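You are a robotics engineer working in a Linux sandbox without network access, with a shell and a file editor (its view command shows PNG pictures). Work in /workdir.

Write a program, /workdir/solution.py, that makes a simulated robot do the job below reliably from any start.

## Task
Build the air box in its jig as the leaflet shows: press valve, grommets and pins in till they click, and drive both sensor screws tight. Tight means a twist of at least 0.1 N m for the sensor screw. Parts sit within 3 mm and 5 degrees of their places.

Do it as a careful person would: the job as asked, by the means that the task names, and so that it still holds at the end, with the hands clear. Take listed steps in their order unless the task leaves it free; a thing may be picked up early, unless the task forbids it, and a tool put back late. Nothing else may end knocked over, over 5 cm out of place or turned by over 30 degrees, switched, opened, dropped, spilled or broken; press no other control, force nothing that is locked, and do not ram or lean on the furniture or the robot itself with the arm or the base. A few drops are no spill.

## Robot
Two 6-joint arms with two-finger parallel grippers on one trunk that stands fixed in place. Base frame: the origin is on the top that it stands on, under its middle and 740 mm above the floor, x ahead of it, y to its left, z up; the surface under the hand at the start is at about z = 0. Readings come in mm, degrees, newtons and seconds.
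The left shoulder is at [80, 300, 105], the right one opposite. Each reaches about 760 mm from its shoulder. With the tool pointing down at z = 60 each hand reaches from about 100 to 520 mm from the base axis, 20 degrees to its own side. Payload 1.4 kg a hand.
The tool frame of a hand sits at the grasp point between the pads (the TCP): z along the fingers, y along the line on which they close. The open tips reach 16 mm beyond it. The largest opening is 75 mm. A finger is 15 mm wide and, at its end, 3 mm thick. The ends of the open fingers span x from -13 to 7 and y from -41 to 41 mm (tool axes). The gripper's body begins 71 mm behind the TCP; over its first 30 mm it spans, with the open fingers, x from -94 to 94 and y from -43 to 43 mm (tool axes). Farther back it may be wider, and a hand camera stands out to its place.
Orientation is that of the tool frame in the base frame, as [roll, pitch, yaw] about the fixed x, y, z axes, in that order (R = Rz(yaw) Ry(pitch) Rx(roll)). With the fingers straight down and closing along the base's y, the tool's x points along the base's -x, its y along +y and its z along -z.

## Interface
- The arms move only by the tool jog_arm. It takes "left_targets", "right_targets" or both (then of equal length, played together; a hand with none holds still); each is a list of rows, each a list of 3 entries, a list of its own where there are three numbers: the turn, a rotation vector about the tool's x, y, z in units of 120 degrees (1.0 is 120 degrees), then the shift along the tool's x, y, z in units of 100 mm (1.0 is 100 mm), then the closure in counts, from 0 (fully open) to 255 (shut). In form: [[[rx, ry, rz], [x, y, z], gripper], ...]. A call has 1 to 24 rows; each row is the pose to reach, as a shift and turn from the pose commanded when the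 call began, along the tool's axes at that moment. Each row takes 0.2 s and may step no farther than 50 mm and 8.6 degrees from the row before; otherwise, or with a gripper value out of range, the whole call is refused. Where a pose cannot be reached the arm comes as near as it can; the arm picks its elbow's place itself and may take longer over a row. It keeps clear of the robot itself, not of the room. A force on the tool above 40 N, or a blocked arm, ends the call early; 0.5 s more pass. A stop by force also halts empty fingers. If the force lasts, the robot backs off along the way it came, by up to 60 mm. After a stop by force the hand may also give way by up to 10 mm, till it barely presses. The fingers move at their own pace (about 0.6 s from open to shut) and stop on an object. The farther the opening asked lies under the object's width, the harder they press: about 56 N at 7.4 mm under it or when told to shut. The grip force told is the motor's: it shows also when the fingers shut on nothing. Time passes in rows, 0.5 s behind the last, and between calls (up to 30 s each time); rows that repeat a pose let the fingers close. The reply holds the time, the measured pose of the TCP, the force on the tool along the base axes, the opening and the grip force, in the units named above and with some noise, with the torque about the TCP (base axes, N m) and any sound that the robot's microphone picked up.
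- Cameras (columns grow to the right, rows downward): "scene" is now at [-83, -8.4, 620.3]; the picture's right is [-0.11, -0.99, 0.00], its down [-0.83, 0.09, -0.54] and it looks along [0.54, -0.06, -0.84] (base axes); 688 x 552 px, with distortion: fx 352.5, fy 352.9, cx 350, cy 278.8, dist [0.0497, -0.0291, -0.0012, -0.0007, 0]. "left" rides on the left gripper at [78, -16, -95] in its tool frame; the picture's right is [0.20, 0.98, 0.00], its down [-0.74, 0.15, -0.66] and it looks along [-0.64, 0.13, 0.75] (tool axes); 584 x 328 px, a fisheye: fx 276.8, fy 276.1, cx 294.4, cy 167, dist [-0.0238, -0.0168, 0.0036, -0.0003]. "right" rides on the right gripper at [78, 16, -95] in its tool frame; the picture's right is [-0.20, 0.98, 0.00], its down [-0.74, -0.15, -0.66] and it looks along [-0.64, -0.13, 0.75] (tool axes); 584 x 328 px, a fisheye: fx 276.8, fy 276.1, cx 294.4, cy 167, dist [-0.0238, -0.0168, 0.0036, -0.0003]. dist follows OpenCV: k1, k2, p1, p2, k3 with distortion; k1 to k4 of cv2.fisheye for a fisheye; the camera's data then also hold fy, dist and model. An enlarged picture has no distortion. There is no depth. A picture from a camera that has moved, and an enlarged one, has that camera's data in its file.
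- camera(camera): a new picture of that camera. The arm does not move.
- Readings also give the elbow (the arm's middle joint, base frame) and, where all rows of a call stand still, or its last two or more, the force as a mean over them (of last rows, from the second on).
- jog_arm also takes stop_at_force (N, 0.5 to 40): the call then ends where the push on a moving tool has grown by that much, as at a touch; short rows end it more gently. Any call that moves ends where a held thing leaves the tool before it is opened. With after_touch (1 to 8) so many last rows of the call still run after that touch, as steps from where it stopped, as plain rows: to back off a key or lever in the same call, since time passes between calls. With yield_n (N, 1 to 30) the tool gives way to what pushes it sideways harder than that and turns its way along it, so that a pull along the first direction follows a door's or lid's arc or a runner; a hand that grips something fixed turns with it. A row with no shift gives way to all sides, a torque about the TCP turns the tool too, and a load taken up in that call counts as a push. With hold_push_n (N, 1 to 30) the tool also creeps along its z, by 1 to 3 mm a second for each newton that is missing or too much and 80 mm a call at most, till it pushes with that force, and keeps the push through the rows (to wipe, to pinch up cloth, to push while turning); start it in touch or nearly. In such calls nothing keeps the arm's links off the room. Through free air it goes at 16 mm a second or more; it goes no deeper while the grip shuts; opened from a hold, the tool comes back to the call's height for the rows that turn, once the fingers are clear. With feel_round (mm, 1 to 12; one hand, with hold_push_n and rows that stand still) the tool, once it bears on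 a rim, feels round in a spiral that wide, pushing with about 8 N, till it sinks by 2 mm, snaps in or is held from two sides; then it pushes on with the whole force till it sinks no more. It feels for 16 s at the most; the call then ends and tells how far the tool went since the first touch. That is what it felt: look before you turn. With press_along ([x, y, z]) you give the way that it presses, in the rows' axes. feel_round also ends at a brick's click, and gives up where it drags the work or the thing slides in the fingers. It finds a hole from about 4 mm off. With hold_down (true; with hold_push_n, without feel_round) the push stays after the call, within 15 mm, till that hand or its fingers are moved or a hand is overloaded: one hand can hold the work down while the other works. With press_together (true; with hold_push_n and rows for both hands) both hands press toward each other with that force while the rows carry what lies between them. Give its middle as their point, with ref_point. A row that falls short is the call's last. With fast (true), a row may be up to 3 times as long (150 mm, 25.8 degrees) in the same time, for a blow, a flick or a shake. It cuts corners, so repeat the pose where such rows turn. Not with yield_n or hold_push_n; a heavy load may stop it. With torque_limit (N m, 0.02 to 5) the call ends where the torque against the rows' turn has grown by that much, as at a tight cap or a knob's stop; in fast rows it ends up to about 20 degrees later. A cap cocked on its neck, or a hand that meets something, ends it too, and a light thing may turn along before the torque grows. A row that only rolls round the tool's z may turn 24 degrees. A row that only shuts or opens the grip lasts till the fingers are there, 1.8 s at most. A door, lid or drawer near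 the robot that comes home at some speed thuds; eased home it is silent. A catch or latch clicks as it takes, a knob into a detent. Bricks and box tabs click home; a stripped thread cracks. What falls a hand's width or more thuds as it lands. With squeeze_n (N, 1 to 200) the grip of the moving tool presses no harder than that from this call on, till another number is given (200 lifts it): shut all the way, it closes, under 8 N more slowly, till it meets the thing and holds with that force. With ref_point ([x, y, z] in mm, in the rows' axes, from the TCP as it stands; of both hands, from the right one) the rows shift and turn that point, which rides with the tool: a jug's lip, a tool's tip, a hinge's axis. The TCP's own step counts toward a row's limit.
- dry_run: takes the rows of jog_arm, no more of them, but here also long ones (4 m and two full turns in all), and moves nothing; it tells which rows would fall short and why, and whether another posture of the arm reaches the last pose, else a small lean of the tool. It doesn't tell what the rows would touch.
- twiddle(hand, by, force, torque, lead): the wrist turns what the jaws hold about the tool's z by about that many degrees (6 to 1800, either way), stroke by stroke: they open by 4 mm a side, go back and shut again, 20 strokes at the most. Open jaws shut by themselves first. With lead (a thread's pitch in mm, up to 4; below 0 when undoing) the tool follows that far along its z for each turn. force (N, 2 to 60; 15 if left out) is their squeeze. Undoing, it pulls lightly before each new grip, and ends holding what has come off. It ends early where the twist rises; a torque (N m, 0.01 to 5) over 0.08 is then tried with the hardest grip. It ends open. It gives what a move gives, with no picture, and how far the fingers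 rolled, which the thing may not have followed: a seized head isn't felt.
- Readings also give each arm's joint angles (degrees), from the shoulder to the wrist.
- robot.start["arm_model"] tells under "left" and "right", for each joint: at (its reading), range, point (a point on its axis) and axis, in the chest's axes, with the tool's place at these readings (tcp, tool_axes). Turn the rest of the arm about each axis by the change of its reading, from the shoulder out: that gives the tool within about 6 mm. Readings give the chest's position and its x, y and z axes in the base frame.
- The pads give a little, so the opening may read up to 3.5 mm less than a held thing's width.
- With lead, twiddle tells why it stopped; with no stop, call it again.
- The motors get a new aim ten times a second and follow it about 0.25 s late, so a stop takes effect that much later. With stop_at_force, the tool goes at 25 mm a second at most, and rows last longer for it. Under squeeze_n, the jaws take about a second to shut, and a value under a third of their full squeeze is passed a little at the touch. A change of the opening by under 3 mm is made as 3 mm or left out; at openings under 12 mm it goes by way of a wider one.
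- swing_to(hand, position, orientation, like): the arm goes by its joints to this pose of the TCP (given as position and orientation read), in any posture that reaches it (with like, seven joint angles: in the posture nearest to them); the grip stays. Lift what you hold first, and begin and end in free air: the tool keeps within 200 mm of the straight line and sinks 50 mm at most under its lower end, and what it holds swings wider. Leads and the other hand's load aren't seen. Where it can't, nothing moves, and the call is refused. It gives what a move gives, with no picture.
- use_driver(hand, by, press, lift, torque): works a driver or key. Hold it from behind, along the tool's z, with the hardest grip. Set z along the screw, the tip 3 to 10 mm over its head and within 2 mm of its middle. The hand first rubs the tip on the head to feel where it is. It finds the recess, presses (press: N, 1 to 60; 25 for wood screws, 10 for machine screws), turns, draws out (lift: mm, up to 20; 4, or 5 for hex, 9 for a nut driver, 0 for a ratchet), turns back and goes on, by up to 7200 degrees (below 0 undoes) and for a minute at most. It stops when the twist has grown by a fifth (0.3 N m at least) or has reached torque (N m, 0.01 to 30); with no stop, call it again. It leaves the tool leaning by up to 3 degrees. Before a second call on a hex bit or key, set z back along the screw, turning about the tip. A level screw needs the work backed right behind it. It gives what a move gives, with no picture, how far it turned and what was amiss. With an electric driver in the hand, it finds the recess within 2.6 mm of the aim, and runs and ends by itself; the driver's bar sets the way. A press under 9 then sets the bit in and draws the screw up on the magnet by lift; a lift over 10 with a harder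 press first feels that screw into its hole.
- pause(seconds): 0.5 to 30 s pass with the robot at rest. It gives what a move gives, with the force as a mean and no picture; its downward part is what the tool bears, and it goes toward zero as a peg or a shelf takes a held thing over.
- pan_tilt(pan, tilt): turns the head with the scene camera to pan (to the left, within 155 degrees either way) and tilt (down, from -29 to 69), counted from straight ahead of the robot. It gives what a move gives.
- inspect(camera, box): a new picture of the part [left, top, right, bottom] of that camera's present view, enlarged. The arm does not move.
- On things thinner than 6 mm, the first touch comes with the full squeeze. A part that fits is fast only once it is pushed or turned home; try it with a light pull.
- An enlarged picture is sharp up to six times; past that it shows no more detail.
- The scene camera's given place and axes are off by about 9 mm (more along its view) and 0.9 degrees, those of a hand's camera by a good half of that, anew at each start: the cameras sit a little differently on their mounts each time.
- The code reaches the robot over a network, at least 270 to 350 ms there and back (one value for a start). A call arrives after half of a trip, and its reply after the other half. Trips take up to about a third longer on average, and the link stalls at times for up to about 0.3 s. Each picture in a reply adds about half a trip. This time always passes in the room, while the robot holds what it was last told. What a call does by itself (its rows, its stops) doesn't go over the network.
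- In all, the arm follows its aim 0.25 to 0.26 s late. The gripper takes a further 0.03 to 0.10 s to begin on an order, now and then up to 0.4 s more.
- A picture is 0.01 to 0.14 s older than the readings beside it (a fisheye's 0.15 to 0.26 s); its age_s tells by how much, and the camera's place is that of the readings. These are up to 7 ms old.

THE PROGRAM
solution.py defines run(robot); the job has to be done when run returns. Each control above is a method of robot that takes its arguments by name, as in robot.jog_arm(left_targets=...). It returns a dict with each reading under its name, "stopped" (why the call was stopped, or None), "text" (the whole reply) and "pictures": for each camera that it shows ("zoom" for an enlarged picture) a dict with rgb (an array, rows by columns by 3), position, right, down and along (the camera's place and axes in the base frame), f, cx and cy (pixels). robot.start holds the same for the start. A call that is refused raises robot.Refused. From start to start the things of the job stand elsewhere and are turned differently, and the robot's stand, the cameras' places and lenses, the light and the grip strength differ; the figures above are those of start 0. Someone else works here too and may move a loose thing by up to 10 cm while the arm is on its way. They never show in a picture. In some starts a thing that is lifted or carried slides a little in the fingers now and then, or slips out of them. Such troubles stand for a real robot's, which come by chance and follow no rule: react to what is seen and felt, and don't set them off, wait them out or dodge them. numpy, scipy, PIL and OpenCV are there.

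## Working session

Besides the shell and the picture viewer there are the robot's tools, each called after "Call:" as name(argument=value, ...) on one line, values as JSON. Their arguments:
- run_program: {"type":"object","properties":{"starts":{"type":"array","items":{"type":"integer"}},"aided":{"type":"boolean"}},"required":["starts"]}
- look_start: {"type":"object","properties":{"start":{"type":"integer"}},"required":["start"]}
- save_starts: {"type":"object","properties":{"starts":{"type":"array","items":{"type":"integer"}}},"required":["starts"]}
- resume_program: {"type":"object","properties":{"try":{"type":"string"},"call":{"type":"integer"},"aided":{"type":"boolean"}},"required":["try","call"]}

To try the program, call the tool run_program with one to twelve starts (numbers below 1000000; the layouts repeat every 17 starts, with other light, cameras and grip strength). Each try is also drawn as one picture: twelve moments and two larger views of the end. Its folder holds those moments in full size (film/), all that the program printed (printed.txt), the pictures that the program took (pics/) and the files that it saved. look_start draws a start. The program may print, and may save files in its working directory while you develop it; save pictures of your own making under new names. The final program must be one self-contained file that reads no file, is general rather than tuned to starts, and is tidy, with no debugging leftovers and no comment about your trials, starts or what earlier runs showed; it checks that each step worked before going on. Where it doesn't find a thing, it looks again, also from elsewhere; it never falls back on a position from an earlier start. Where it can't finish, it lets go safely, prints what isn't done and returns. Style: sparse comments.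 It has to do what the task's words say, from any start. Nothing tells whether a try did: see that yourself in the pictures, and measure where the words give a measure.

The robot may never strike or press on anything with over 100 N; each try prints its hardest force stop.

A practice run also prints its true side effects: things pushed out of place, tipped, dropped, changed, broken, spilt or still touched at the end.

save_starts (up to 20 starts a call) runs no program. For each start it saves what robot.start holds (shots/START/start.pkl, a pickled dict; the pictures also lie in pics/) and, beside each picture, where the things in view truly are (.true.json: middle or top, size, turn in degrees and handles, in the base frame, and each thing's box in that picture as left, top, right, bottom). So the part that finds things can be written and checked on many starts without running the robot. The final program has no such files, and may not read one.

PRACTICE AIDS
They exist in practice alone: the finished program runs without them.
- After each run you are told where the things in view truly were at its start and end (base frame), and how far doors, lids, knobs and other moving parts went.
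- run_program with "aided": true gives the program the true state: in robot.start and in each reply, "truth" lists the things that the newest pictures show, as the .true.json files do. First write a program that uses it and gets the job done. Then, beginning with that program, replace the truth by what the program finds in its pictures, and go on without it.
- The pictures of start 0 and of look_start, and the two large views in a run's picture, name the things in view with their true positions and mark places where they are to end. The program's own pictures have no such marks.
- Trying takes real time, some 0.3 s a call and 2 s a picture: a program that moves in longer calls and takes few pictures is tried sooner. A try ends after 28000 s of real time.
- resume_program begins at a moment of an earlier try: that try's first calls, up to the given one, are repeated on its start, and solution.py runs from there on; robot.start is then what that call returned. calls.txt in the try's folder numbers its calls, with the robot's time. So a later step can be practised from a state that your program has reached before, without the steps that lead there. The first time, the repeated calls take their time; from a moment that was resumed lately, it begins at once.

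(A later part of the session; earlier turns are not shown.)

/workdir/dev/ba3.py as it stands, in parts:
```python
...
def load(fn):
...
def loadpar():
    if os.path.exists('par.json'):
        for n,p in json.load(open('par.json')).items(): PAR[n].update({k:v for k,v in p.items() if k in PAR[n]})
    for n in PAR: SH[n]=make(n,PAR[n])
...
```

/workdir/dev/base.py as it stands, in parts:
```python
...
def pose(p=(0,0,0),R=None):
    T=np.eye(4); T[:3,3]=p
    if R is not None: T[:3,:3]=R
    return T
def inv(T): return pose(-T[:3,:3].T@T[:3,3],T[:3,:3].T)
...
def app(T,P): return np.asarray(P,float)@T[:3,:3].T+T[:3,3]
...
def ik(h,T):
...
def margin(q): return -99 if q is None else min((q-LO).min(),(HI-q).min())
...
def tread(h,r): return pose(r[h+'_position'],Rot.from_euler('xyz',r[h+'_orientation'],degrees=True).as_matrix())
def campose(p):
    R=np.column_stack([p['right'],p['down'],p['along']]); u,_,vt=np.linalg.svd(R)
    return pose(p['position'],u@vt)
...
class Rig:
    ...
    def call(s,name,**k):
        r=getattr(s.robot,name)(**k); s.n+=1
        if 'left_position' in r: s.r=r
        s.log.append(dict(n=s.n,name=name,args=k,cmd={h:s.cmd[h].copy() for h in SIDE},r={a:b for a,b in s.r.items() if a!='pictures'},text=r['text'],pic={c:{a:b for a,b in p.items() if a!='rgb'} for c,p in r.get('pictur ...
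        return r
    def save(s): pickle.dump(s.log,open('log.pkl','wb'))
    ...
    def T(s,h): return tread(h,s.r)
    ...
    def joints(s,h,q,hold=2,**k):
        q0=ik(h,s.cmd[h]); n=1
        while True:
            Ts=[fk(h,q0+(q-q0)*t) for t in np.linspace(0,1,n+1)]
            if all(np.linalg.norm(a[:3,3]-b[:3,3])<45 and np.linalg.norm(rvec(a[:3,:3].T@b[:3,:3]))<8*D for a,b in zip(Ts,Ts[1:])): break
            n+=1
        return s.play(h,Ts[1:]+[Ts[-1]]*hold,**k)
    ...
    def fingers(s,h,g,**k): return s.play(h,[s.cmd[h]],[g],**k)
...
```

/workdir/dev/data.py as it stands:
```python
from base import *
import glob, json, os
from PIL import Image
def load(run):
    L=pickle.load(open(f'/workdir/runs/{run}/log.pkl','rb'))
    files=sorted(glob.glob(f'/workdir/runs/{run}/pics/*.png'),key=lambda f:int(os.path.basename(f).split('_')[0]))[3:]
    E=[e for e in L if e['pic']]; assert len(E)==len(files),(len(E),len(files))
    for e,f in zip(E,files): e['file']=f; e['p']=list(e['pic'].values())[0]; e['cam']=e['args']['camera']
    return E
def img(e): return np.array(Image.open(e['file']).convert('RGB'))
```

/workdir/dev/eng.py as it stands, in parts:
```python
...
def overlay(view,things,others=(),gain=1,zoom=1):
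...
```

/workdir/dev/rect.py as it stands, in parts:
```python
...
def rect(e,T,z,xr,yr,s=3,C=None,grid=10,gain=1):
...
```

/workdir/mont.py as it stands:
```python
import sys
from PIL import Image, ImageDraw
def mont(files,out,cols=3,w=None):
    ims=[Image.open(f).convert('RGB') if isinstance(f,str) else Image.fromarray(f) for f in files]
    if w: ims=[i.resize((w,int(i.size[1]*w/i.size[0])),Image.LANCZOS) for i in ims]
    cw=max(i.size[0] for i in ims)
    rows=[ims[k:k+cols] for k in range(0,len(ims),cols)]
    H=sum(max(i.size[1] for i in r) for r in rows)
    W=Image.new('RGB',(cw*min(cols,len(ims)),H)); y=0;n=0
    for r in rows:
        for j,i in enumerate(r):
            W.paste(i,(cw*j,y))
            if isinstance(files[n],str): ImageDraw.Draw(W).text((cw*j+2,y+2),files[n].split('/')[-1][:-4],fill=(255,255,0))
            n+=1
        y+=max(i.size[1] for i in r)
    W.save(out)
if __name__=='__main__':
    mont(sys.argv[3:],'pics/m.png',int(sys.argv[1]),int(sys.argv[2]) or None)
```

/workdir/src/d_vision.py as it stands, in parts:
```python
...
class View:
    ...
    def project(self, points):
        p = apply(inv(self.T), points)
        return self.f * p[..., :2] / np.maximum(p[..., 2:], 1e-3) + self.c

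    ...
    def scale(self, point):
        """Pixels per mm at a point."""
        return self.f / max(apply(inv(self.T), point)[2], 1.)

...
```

```bash
cd /workdir; cat runs/006_start10/printed.txt | cut -c1-260 | sed 's/  */ /g'
```

```text
[ 59.32 6.71 110.11 63.18 -0. 39.32]
0 7.8 cmd [0. 0. 0. 0. 0. 0.] q [-0.07 -0.35 -0.93 0.72 0.06 -0.17] F [1.2 1.3 2.7]
s 9.1 cmd [0.5 0.5 0.5 0.5 0.5 0.5] q [ 0.03 -0.36 -0.43 0.73 0.08 -0.17] F [ 1.5 -0.2 2.1]
s 10.3 cmd [1. 1. 1. 1. 1. 1.] q [0.43 0.36 0. 0.89 0.52 0.32] F [ 1.5 -0.7 2.3]
s 11.5 cmd [1.5 1.5 1.5 1.5 1.5 1.5] q [1.11 0.83 0.5 1.16 0.93 0.87] F [ 1.1 -0.4 2.7]
s 12.8 cmd [2. 2. 2. 2. 2. 2.] q [1.54 1.09 1.23 1.46 1.3 1.75] F [ 1. -0.3 1.7]
s 14.0 cmd [2.5 2.5 2.5 2.5 2.5 2.5] q [2.12 1.39 1.87 1.94 1.67 2.15] F [ 0.9 -0.8 1.9]
s 15.2 cmd [3. 3. 3. 3. 3. 3.] q [2.61 1.98 2.33 2.32 2.19 2.43] F [ 1. -0.7 2.1]
 p 17.0 cmd [3. 3. 3. 3. 3. 3.] q [2.62 2.02 2.36 2.32 2.26 2.43] F [ 0.7 -0.1 1.7]
s 18.2 cmd [3.2 3.2 3.2 3.2 3.2 3.2] q [2.62 2.06 2.64 2.5 2.63 2.77] F [ 2.2 -1.2 1.9]
s 19.6 cmd [3.4 3.4 3.4 3.4 3.4 3.4] q [2.92 2.26 2.8 2.78 2.85 3.01] F [ 0.6 -0.3 2. ]
s 20.8 cmd [3. 3. 3. 3. 3. 3.] q [2.95 2.46 2.89 2.76 2.84 3.02] F [ 1. -0.5 0.2]
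 p 22.7 cmd [3. 3. 3. 3. 3. 3.] q [2.97 2.45 2.9 2.76 2.85 3.03] F [-0.6 -2.1 -0.5]
s 23.9 cmd [2.5 2.5 2.5 2.5 2.5 2.5] q [2.63 2.54 2.77 2.68 2.98 2.91] F [-1.3 0. -0.6]
s 25.2 cmd [2. 2. 2. 2. 2. 2.] q [2.35 2.57 2.79 2.5 2.62 2.35] F [-1.2 -1.2 -0.8]
s 26.4 cmd [1.5 1.5 1.5 1.5 1.5 1.5] q [2. 2.38 2.54 2.06 1.95 2.3 ] F [-2. 0.5 -2.4]
s 27.6 cmd [1. 1. 1. 1. 1. 1.] q [1.42 2.01 2.15 1.55 1.5 1.43] F [-1. 0.6 -2.2]
s 28.9 cmd [0.8 0.8 0.8 0.8 0.8 0.8] q [1.36 1.88 1.92 1.33 1.26 1.4 ] F [-1.8 0.1 -2.3]
s 30.2 cmd [0.6 0.6 0.6 0.6 0.6 0.6] q [0.98 1.96 1.65 1.24 1.24 1.04] F [-1.3 0.3 -2.8]
s 31.4 cmd [0.4 0.4 0.4 0.4 0.4 0.4] q [0.92 1.53 1.44 1.14 0.87 1.02] F [-0.8 0.2 -2.6]
s 32.6 cmd [ 0. -0. 0. 0. -0. 0.] q [0.32 1.15 0.9 0.77 0.53 0.57] F [-1.7 -0.5 -3.9]
 p 34.4 cmd [ 0. -0. 0. 0. -0. 0.] q [0.35 1.11 0.88 0.74 0.33 0.61] F [-1.6 0.1 -2.8]
s 35.6 cmd [-0.5 -0.5 -0.5 -0.5 -0.5 -0.5] q [ 0.01 0.54 0.5 0.31 -0.06 -0.1 ] F [-1.6 0. -3.5]
s 36.9 cmd [ 0. -0. 0. 0. -0. 0.] q [ 0.09 0.47 0.53 0.34 -0.07 -0.11] F [-1.2 0.2 -1.6]
 p 38.7 cmd [ 0. -0. 0. 0. -0. 0.] q [ 0.1 0.51 0.46 0.37 -0.07 -0.11] F [-1.8 -1.1 -2.4]
s 40.0 cmd [0.5 0.5 0.5 0.5 0.5 0.5] q [ 0.42 0.44 0.44 0.52 -0.13 0.31] F [-0.1 -1.1 0.1]
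s 41.3 cmd [1. 1. 1. 1. 1. 1.] q [0.67 0.49 0.47 0.63 0.29 0.66] F [ 1.5 -0.6 1.3]
s 42.5 cmd [1.5 1.5 1.5 1.5 1.5 1.5] q [1. 0.58 0.69 0.95 1.09 0.77] F [ 1.4 -0.8 1.3]
s 43.7 cmd [2. 2. 2. 2. 2. 2.] q [1.54 1.07 1.27 1.57 1.29 1.74] F [ 0.7 -1.2 1.8]
s 45.0 cmd [2.2 2.2 2.2 2.2 2.2 2.2] q [1.7 1.34 1.37 1.7 1.48 1.88] F [ 0.9 -0.7 2.5]
 p 46.8 cmd [2.2 2.2 2.2 2.2 2.2 2.2] q [1.72 1.43 1.35 1.78 1.48 1.89] F [2.4 0.6 2.8]
big 48.0 cmd [ 8. -8. 8. -8. 8. 8.] q [ 7.44 -7.21 6.76 -5.73 6.99 6.67] F [1.8 2.7 2.4]
 p 49.3 cmd [ 8. -8. 8. -8. 8. 8.] q [ 7.46 -7.1 7.03 -7.2 7.61 7.39] F [3.3 2.9 1.2]
 p 50.6 cmd [ 8. -8. 8. -8. 8. 8.] q [ 7.47 -7.13 7.07 -7.23 7.61 7.4 ] F [3. 3.8 2. ]
 p 52.0 cmd [ 8. -8. 8. -8. 8. 8.] q [ 7.49 -7.16 7.1 -7.23 7.6 7.42] F [2.5 3.1 0.9]
big 53.2 cmd [ 0. -0. 0. 0. -0. 0.] q [ 0.59 -1.07 1.42 -1.9 1.31 1.7 ] F [-2.4 -2.6 -1.9]
 p 54.5 cmd [ 0. -0. 0. 0. -0. 0.] q [ 0.47 -0.95 1.32 -0.63 0.31 0.47] F [-3.4 -4.4 -1.1]
 p 55.9 cmd [ 0. -0. 0. 0. -0. 0.] q [ 0.46 -0.93 1.27 -0.6 0.31 0.46] F [-3.9 -3.9 -1.8]
 p 57.2 cmd [ 0. -0. 0. 0. -0. 0.] q [ 0.49 -0.97 1.3 -0.66 0.24 0.49] F [-3.2 -3.8 -1.4]
0 75.0 0.1
85 50.0 0.1
170 25.0 0.0
220 10.0 0.0
255 0.0 38.0
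z 67.8 cmdz 40.0 p [168.3 -56.6 46.4] [ 179.2 0.5 -160.1] F [-0.59 0.72 2.46] [ 0.04 0.06 -0.04] dq [ 0.44 -0.85 -0.64 0.59 0.29 0.54]
z 69.4 cmdz 30.0 p [167.9 -56.7 36.8] [ 179.2 0.5 -160.1] F [-1.07 0.71 2.47] [-0.06 0.01 -0.05] dq [ 0.5 -1. -0.57 0.67 0.29 0.59]
z 71.1 cmdz 25.0 p [168.4 -56.2 32.1] [ 179.1 0.6 -160.2] F [-1.28 0.73 2.97] [-0.05 0.05 -0.05] dq [ 0.44 -1.05 -0.61 0.62 0.3 0.64]
z 72.7 cmdz 20.0 p [168.4 -55.7 26.4] [ 179.1 0.6 -160.2] F [-0.84 0.94 2.42] [-0.02 0.02 -0.05] dq [ 0.49 -0.93 -0.58 0.47 0.3 0.69]
z 74.3 cmdz 15.0 p [168.6 -56. 22.2] [ 179.1 0.6 -160.1] F [-1.08 0.88 2.55] [-0.01 0.02 -0.02] dq [ 0.44 -1.05 -0.64 0.65 0.31 0.54]
z 75.9 cmdz 10.0 p [168.7 -55.7 20.9] [ 179.1 0.6 -160.2] F [-0.95 0.91 6.45] [-0.01 -0.03 -0.06] dq [ 0.44 -1.38 -1.18 1.52 0.3 0.64]
z 77.5 cmdz 5.0 p [168.7 -55.6 20.7] [ 178.8 0.4 -160.2] F [-0.01 1.17 10.63] [-0.01 0. -0.05] dq [ 0.25 -1.88 -1.75 2.55 0.67 0.45]
z 79.2 cmdz 0.0 p [168.7 -55.5 20.6] [ 178.6 0.3 -160.2] F [ 0.81 0.89 15. ] [ 0. 0.03 -0.11] dq [ 0.14 -2.43 -2.31 3.61 0.89 0.34]
z 80.8 cmdz -5.0 p [168.4 -55.3 20.4] [ 178.4 0.1 -160.1] F [ 1.53 0.98 18.59] [ 0.02 -0.01 -0.05] dq [ 0.06 -2.92 -2.9 4.72 1.17 0.17]
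z 82.5 cmdz -10.0 p [168.3 -55. 20.2] [ 178.1 0.1 -160.1] F [ 1.63 -0.16 22.4 ] [ 0.04 0.03 -0.07] dq [-0.02 -3.6 -3.3 5.62 1.4 0.09]
z 84.1 cmdz 0.0 p [168.1 -55.1 20.4] [ 178.1 0.1 -160. ] F [ 0.95 -0.72 16.01] [ 0.04 -0.04 0. ] dq [ 0.01 -2.5 -2.12 3.34 1.41 0.02]
z 85.7 cmdz 10.0 p [168.5 -55.4 20.6] [ 178.1 0.1 -160. ] F [-0.38 -1.28 8.12] [ 0.12 -0.04 -0.02] dq [-0.09 -1.47 -0.88 1.07 1.41 -0.07]
z 87.3 cmdz 20.0 p [168.7 -56.1 20.8] [ 178.1 0. -160.1] F [-1.06 -1.76 0.54] [0.13 0. 0.03] dq [-0.23 -0.56 0.49 -1.14 1.47 -0.12]
z 89.0 cmdz 25.0 p [167.4 -63.1 21.8] [ 179.8 -0.6 -160.1] F [-1.53 -3.41 -2.21] [ 0.05 -0.01 0.04] dq [-0.19 -0.21 1.16 -0.61 0.53 -0.09]
push 92.8 cmdz 25.0 p [168.3 -60.6 21.3] [ 179.5 -0.2 -160.1] F [-0.45 -1.74 5.97] [ 0.04 -0.03 0. ] dq [-0.08 -0.08 1.06 -1.14 0.51 0.03]
['head pan, tilt: [1.7, 56.1]'] ['left_mean force', 'right_mean force', "right joints allow a turn about the tool's z of"]
after 94.3 cmdz 25.0 p [168.3 -60.6 21.3] [ 179.5 -0.2 -160.1] F [-0.35 -1.48 7.25] [ 0.07 -0.08 -0.02] dq [-0.08 -0.08 1.06 -1.14 0.51 0.03]
push 98.2 cmdz 25.0 p [167.9 -60.2 20.8] [ 179.2 -0.4 -160.1] F [ 1.58 -0.53 19.34] [ 0. -0.02 -0.03] dq [-0.17 -0.02 1.15 -1.33 0.87 -0.07]
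['head pan, tilt: [1.7, 56.1]'] ['left_mean force', 'right_mean force', "right joints allow a turn about the tool's z of"]
after 99.6 cmdz 25.0 p [167.9 -60.2 20.8] [ 179.2 -0.4 -160.1] F [ 1.71 -0.48 21.47] [-0.01 -0.01 -0.01] dq [-0.17 -0.02 1.15 -1.33 0.87 -0.07]
sw 100.8 cmdz 70.0 p [175.2 -53.1 60.6] [ 178.6 0.8 -160.1] F [ 1.2 -0.5 -1.4] [ 0.07 -0.03 0.05] dq [-0.51 0.94 1.01 -3.45 0.59 -0.41]
```

```bash
cd /workdir; ls runs/006_start10/pics/*zoom.png; python3 mont.py 3 0 runs/006_start10/pics/*zoom.png
```

```text
runs/006_start10/pics/053_zoom.png
runs/006_start10/pics/055_zoom.png
runs/006_start10/pics/057_zoom.png
runs/006_start10/pics/060_zoom.png
runs/006_start10/pics/062_zoom.png
runs/006_start10/pics/063_zoom.png
```

View /workdir/pics/m.png

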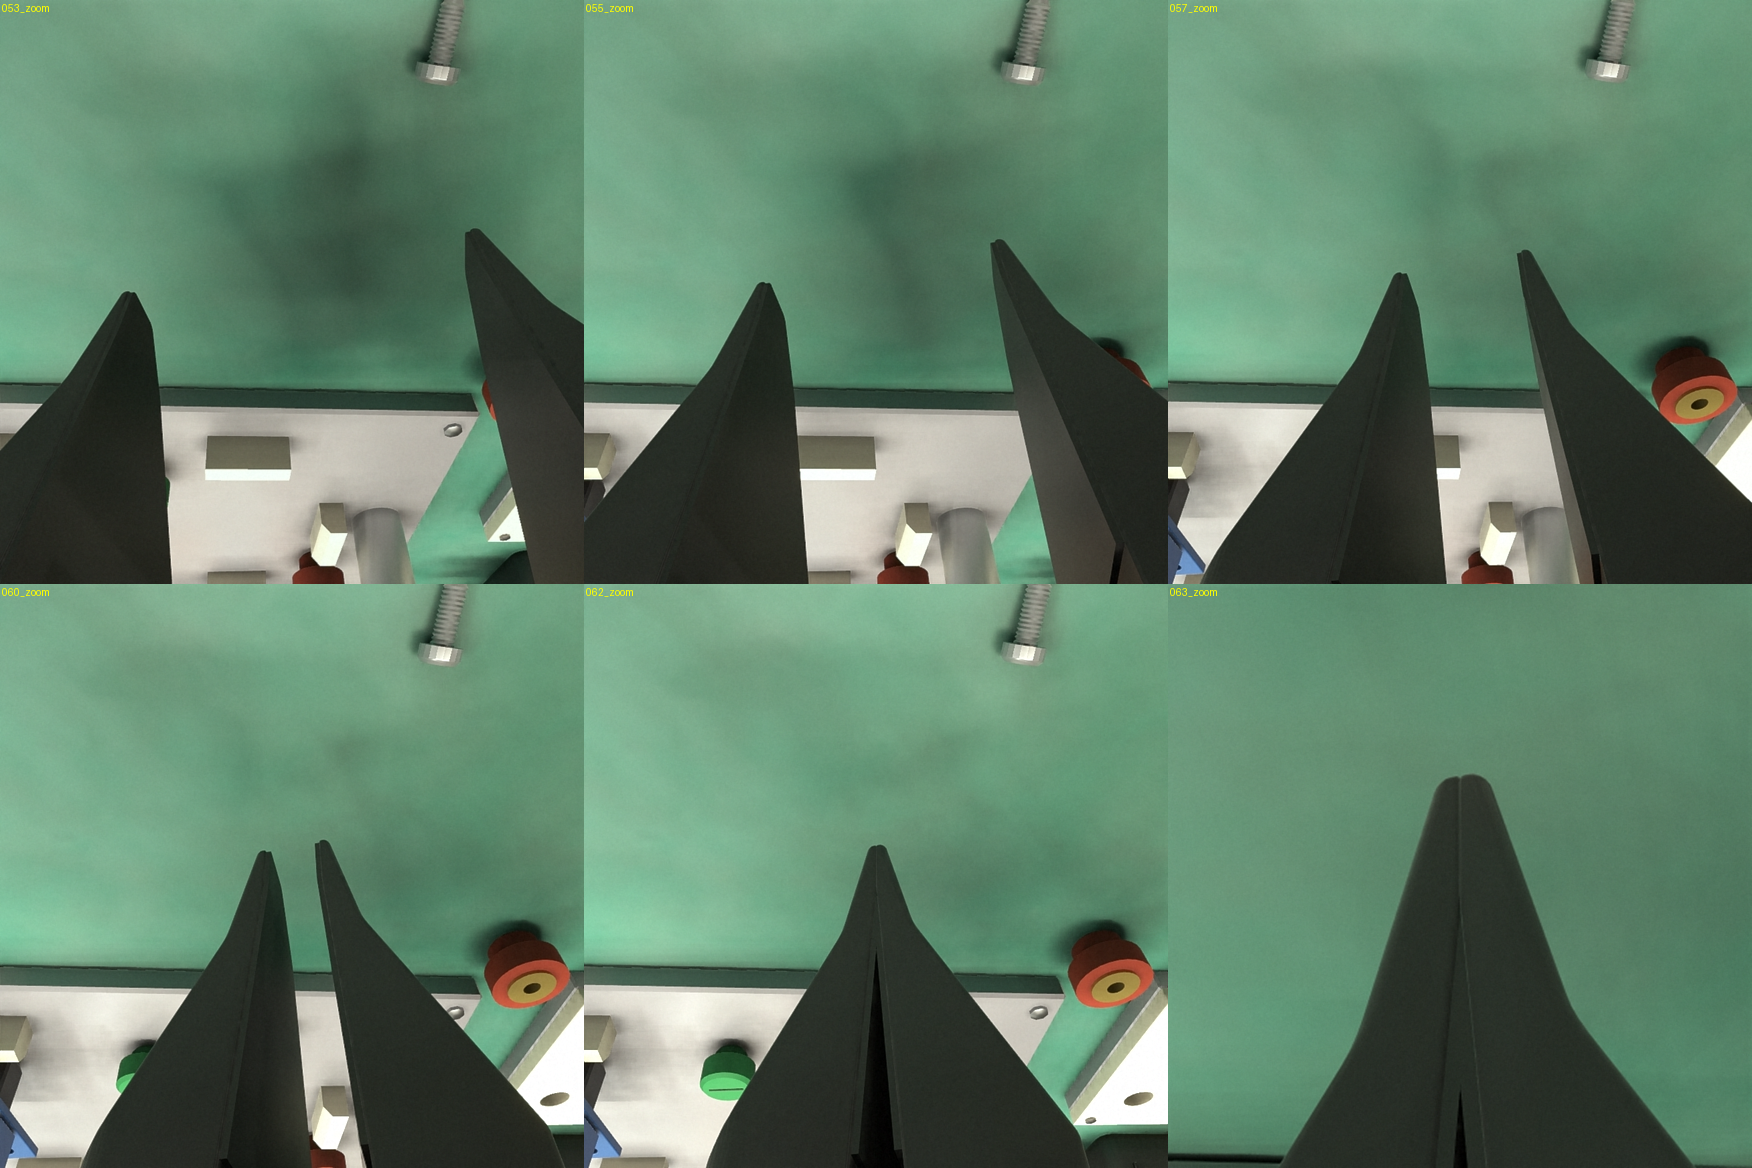

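```bash
cd /workdir; cat > solution.py <<'E'
import sys; sys.path.insert(0,'/workdir/dev')
from base import *
def run(robot):
    g=Rig(robot); h='right'; rng=np.random.default_rng(0)
    p=robot.start['pictures']['scene']; C=campose(p)
    def px(P):
        c=app(inv(C),P); return np.array([p['f']*c[0]/c[2]+p['cx'],p['fy']*c[1]/c[2]+p['cy']])
    g.joints(h,np.array([0,5,90,55,0,0.]),hold=0)
    for name,ax,sg,grip in (('side',1,1,255),('side',1,-1,0),('front',0,1,130),('back',0,-1,130)):
        best=(0,None)
        for _ in range(20000):
            P=rng.uniform([200,-150,220],[420,100,350]); u=C[:3,3]-P; u/=np.linalg.norm(u); u*=sg
            z=np.cross(u,rng.normal(size=3)); z/=np.linalg.norm(z)
            R=np.column_stack([np.cross(u,z),u,z]) if ax==1 else np.column_stack([u,np.cross(z,u),z])
            q=ik(h,pose(P,R))
            if margin(q)>best[0] and z[1]>.5 and z[2]<.1: best=(margin(q),q)
        if best[1] is None: continue
        print(name,best); g.joints(h,best[1],hold=5); g.fingers(h,grip)
        for off,w in ((-15,50),(-90,120)):
            c=px(app(g.T(h),[0,0,off])); g.call('inspect',camera='scene',box=[c[0]-w,c[1]-w*.8,c[0]+w,c[1]+w*.8]); g.log[-1]['what']=name
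    g.save()
E
```

```text
(no output)
```

Call:
run_program(starts=[10])

```text
start 10: the program ran to its end; ended at 39 s after 19 calls; force stops 0; side effects: none; picture: runs/007_start10/film.png
truly, at the start (base frame, mm): compact housing middle [464.0, 220.0, 35.0], turned -92.0 degrees; panel filter middle [527.0, -58.0, 29.0], turned -180.0 degrees; compact cover middle [506.0, -460.0, 39.0], turned -165.0 degrees; plug-in sensor middle [299.0, -159.0, 36.0], turned 6.0 degrees; drain valve middle [288.0, -91.0, 21.0], turned 94.0 degrees; mount grommet middle [321.0, 409.0, 11.0], turned 59.0 degrees; mount grommet middle [379.0, -2.0, 23.0], turned -74.0 degrees; mount grommet middle [226.0, 58.0, 11.0], turned 172.0 degrees; locking pin middle [223.0, 344.0, 8.0], turned -147.0 degrees; locking pin middle [222.0, 220.0, 8.0], turned -18.0 degrees; locking pin middle [200.0, 257.0, 8.0], turned 96.0 degrees; locking pin middle [274.0, 334.0, 8.0], turned -16.0 degrees; sensor screw middle [111.0, -7.0, 4.0], turned 100.0 degrees; sensor screw middle [431.0, -288.0, 4.0], turned 133.0 degrees; stubby screwdriver middle [296.0, -455.0, 66.0], turned -87.0 degrees; notebook middle [700.0, 400.0, 7.0], turned -81.0 degrees
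truly, at the end (base frame, mm): compact housing middle [464.0, 220.0, 35.0], turned -92.0 degrees; panel filter middle [527.0, -58.0, 29.0], turned -180.0 degrees; compact cover middle [506.0, -460.0, 39.0], turned -165.0 degrees; plug-in sensor middle [299.0, -159.0, 36.0], turned 6.0 degrees; drain valve middle [288.0, -91.0, 21.0], turned 94.0 degrees; mount grommet middle [321.0, 409.0, 11.0], turned 59.0 degrees; mount grommet middle [379.0, -2.0, 23.0], turned -74.0 degrees; mount grommet middle [226.0, 58.0, 11.0], turned 172.0 degrees; locking pin middle [223.0, 344.0, 8.0], turned -147.0 degrees; locking pin middle [222.0, 220.0, 8.0], turned -18.0 degrees; locking pin middle [200.0, 257.0, 8.0], turned 96.0 degrees; locking pin middle [274.0, 334.0, 8.0], turned -16.0 degrees; sensor screw middle [111.0, -7.0, 4.0], turned 100.0 degrees; notebook middle [700.0, 400.0, 7.0], turned -81.0 degrees
side (np.float64(39.163450601769256), array([ 23.58, -46.47, 135.84,  -5.04,  48.76,  47.43]))
side (np.float64(0.6633988860913433), array([ -2.59,   9.65, 100.57,  86.36,  62.97, 117.34]))
front (np.float64(22.40525296658093), array([ 27.55, -15.49, 102.65,  56.25,  65.59,  86.33]))
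back (np.float64(45.85212001547742), array([ 50.15, -36.24, 126.13,   1.99,  42.15, -46.43]))
```

```bash
cd /workdir/dev; python3 - <<'E'
from rect import *
import sys; sys.path.insert(0,'..')
from mont import mont
E=load('007_start10'); a=[];b=[]
for k,e in enumerate(E):
    T=tread('right',e['r']); side=e['what']=='side'
    M=T@pose(R=np.array([[1,0,0],[0,0,-1],[0,1,0]]).T.T) if side else T@pose(R=np.array([[0,0,1],[1,0,0],[0,1,0]]))
    if side: M=T@pose(R=np.array([[1,0,0],[0,0,-1],[0,1,0]]))
    print(e['what'],e['r']['right_width'])
    (a if k%2==0 else b).append(rect(e,M,0,(-60,60),(-80,40),4,gain=1.8,grid=5) if k%2==0 else rect(e,M,0,(-120,120),(-210,30),2,gain=1.8))
mont(a+b,'../pics/m.png',len(a))
E
```

```text
side 0.0
side 0.0
side 75.0
side 75.0
front 37.0
front 37.0
back 37.0
back 37.0
```

View /workdir/pics/m.png

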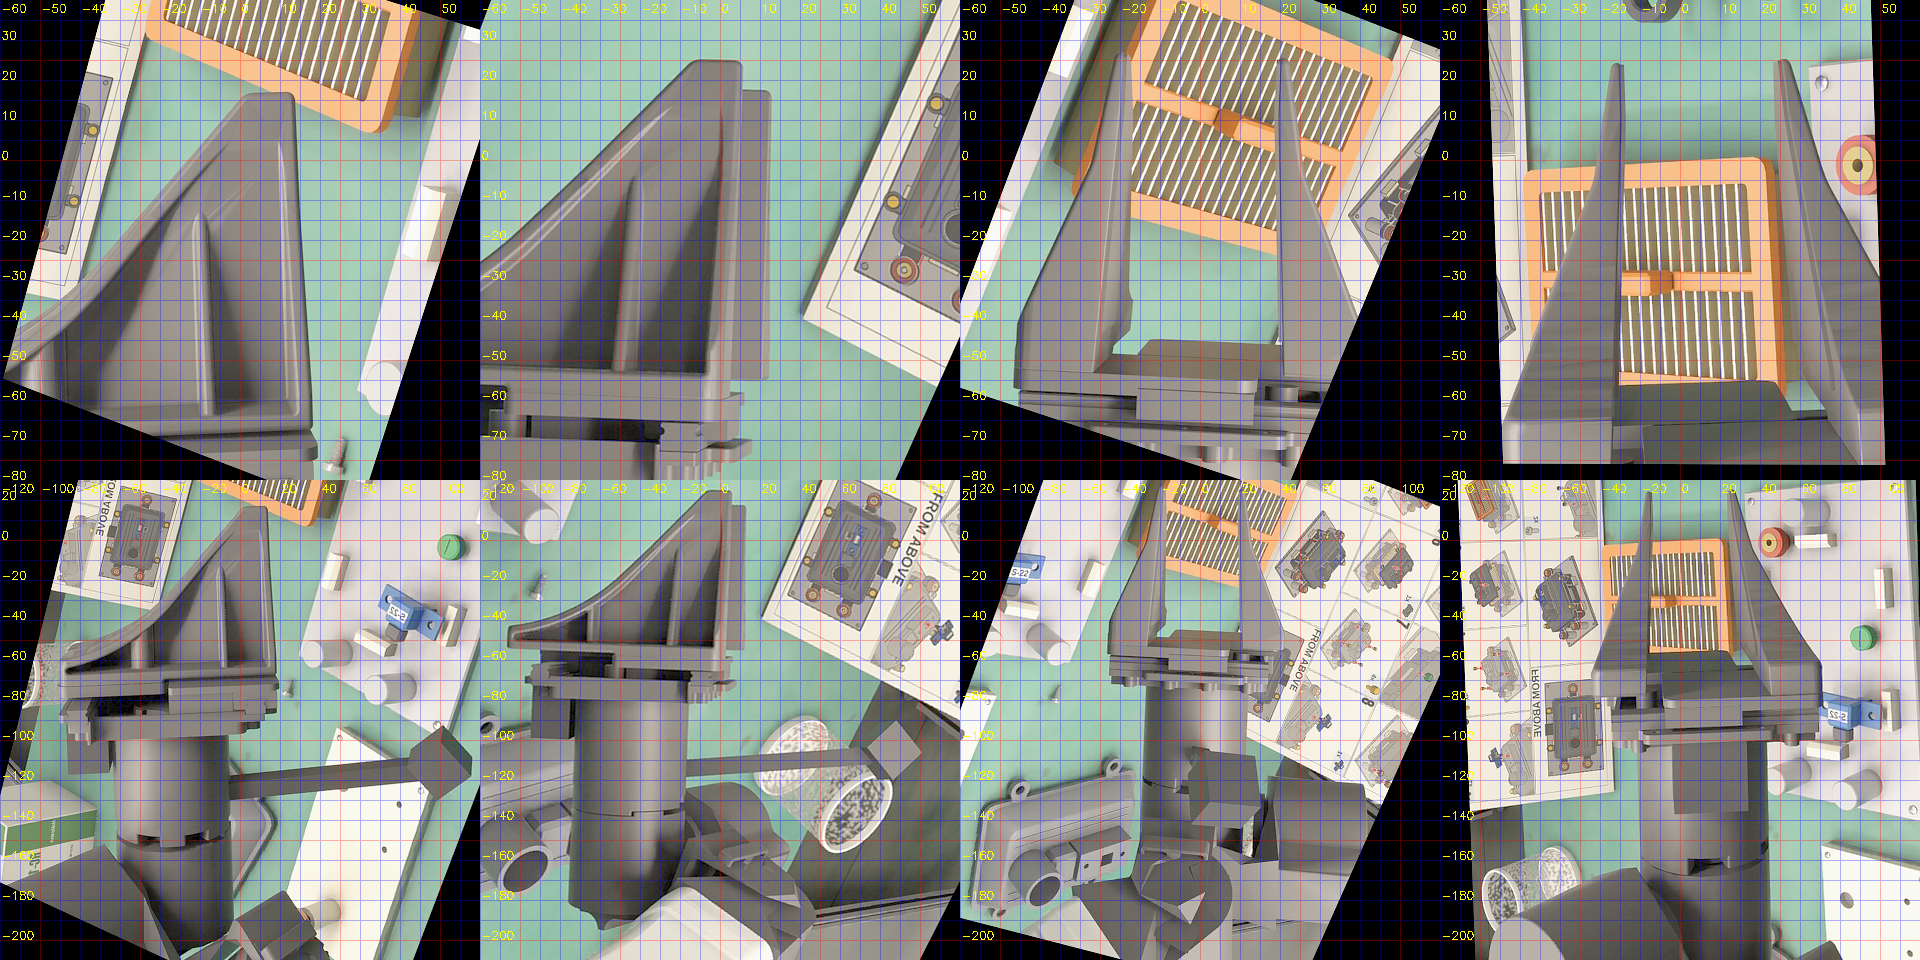

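```bash
cd /workdir
cd dev; cat > show2.py <<'E'
from ba3 import *
loadpar(); R=load('ba.pkl'); ims=[]
for a in sys.argv[1:]:
    r,n,kind,rad=a.split(':'); th,V=R['005_start'+r]
    v=[v for v in V if int(os.path.basename(v.e['file']).split('_')[0])==int(n)][0]
    t=min([t for t in th if t.kind==kind],key=lambda t:norm(v.project(t.middle)-v.size/2)); c=v.project(t.middle); w=float(rad)*v.scale(t.middle); z=4
    for im in (cv2.resize(v.rgb,None,fx=z,fy=z,interpolation=cv2.INTER_CUBIC),overlay(v,[t],th,zoom=z)):
        ims.append(cv2.resize(cv2.getRectSubPix(im,(int(2*w*z),)*2,tuple(c*z)),(330,330),interpolation=cv2.INTER_AREA))
mont(ims,'/workdir/pics/m.png',6)
E
python3 show2.py 7:66:valve:18 7:12:valve:18 7:73:grommet:22 8:85:grommet:22 8:185:grommet:22 7:80:pin:20 7:176:pin:20 7:76:pin:20 8:188:screw:13 8:191:screw:13 8:68:sensor:42 8:74:sensor:42
```

```text
(no output)
```

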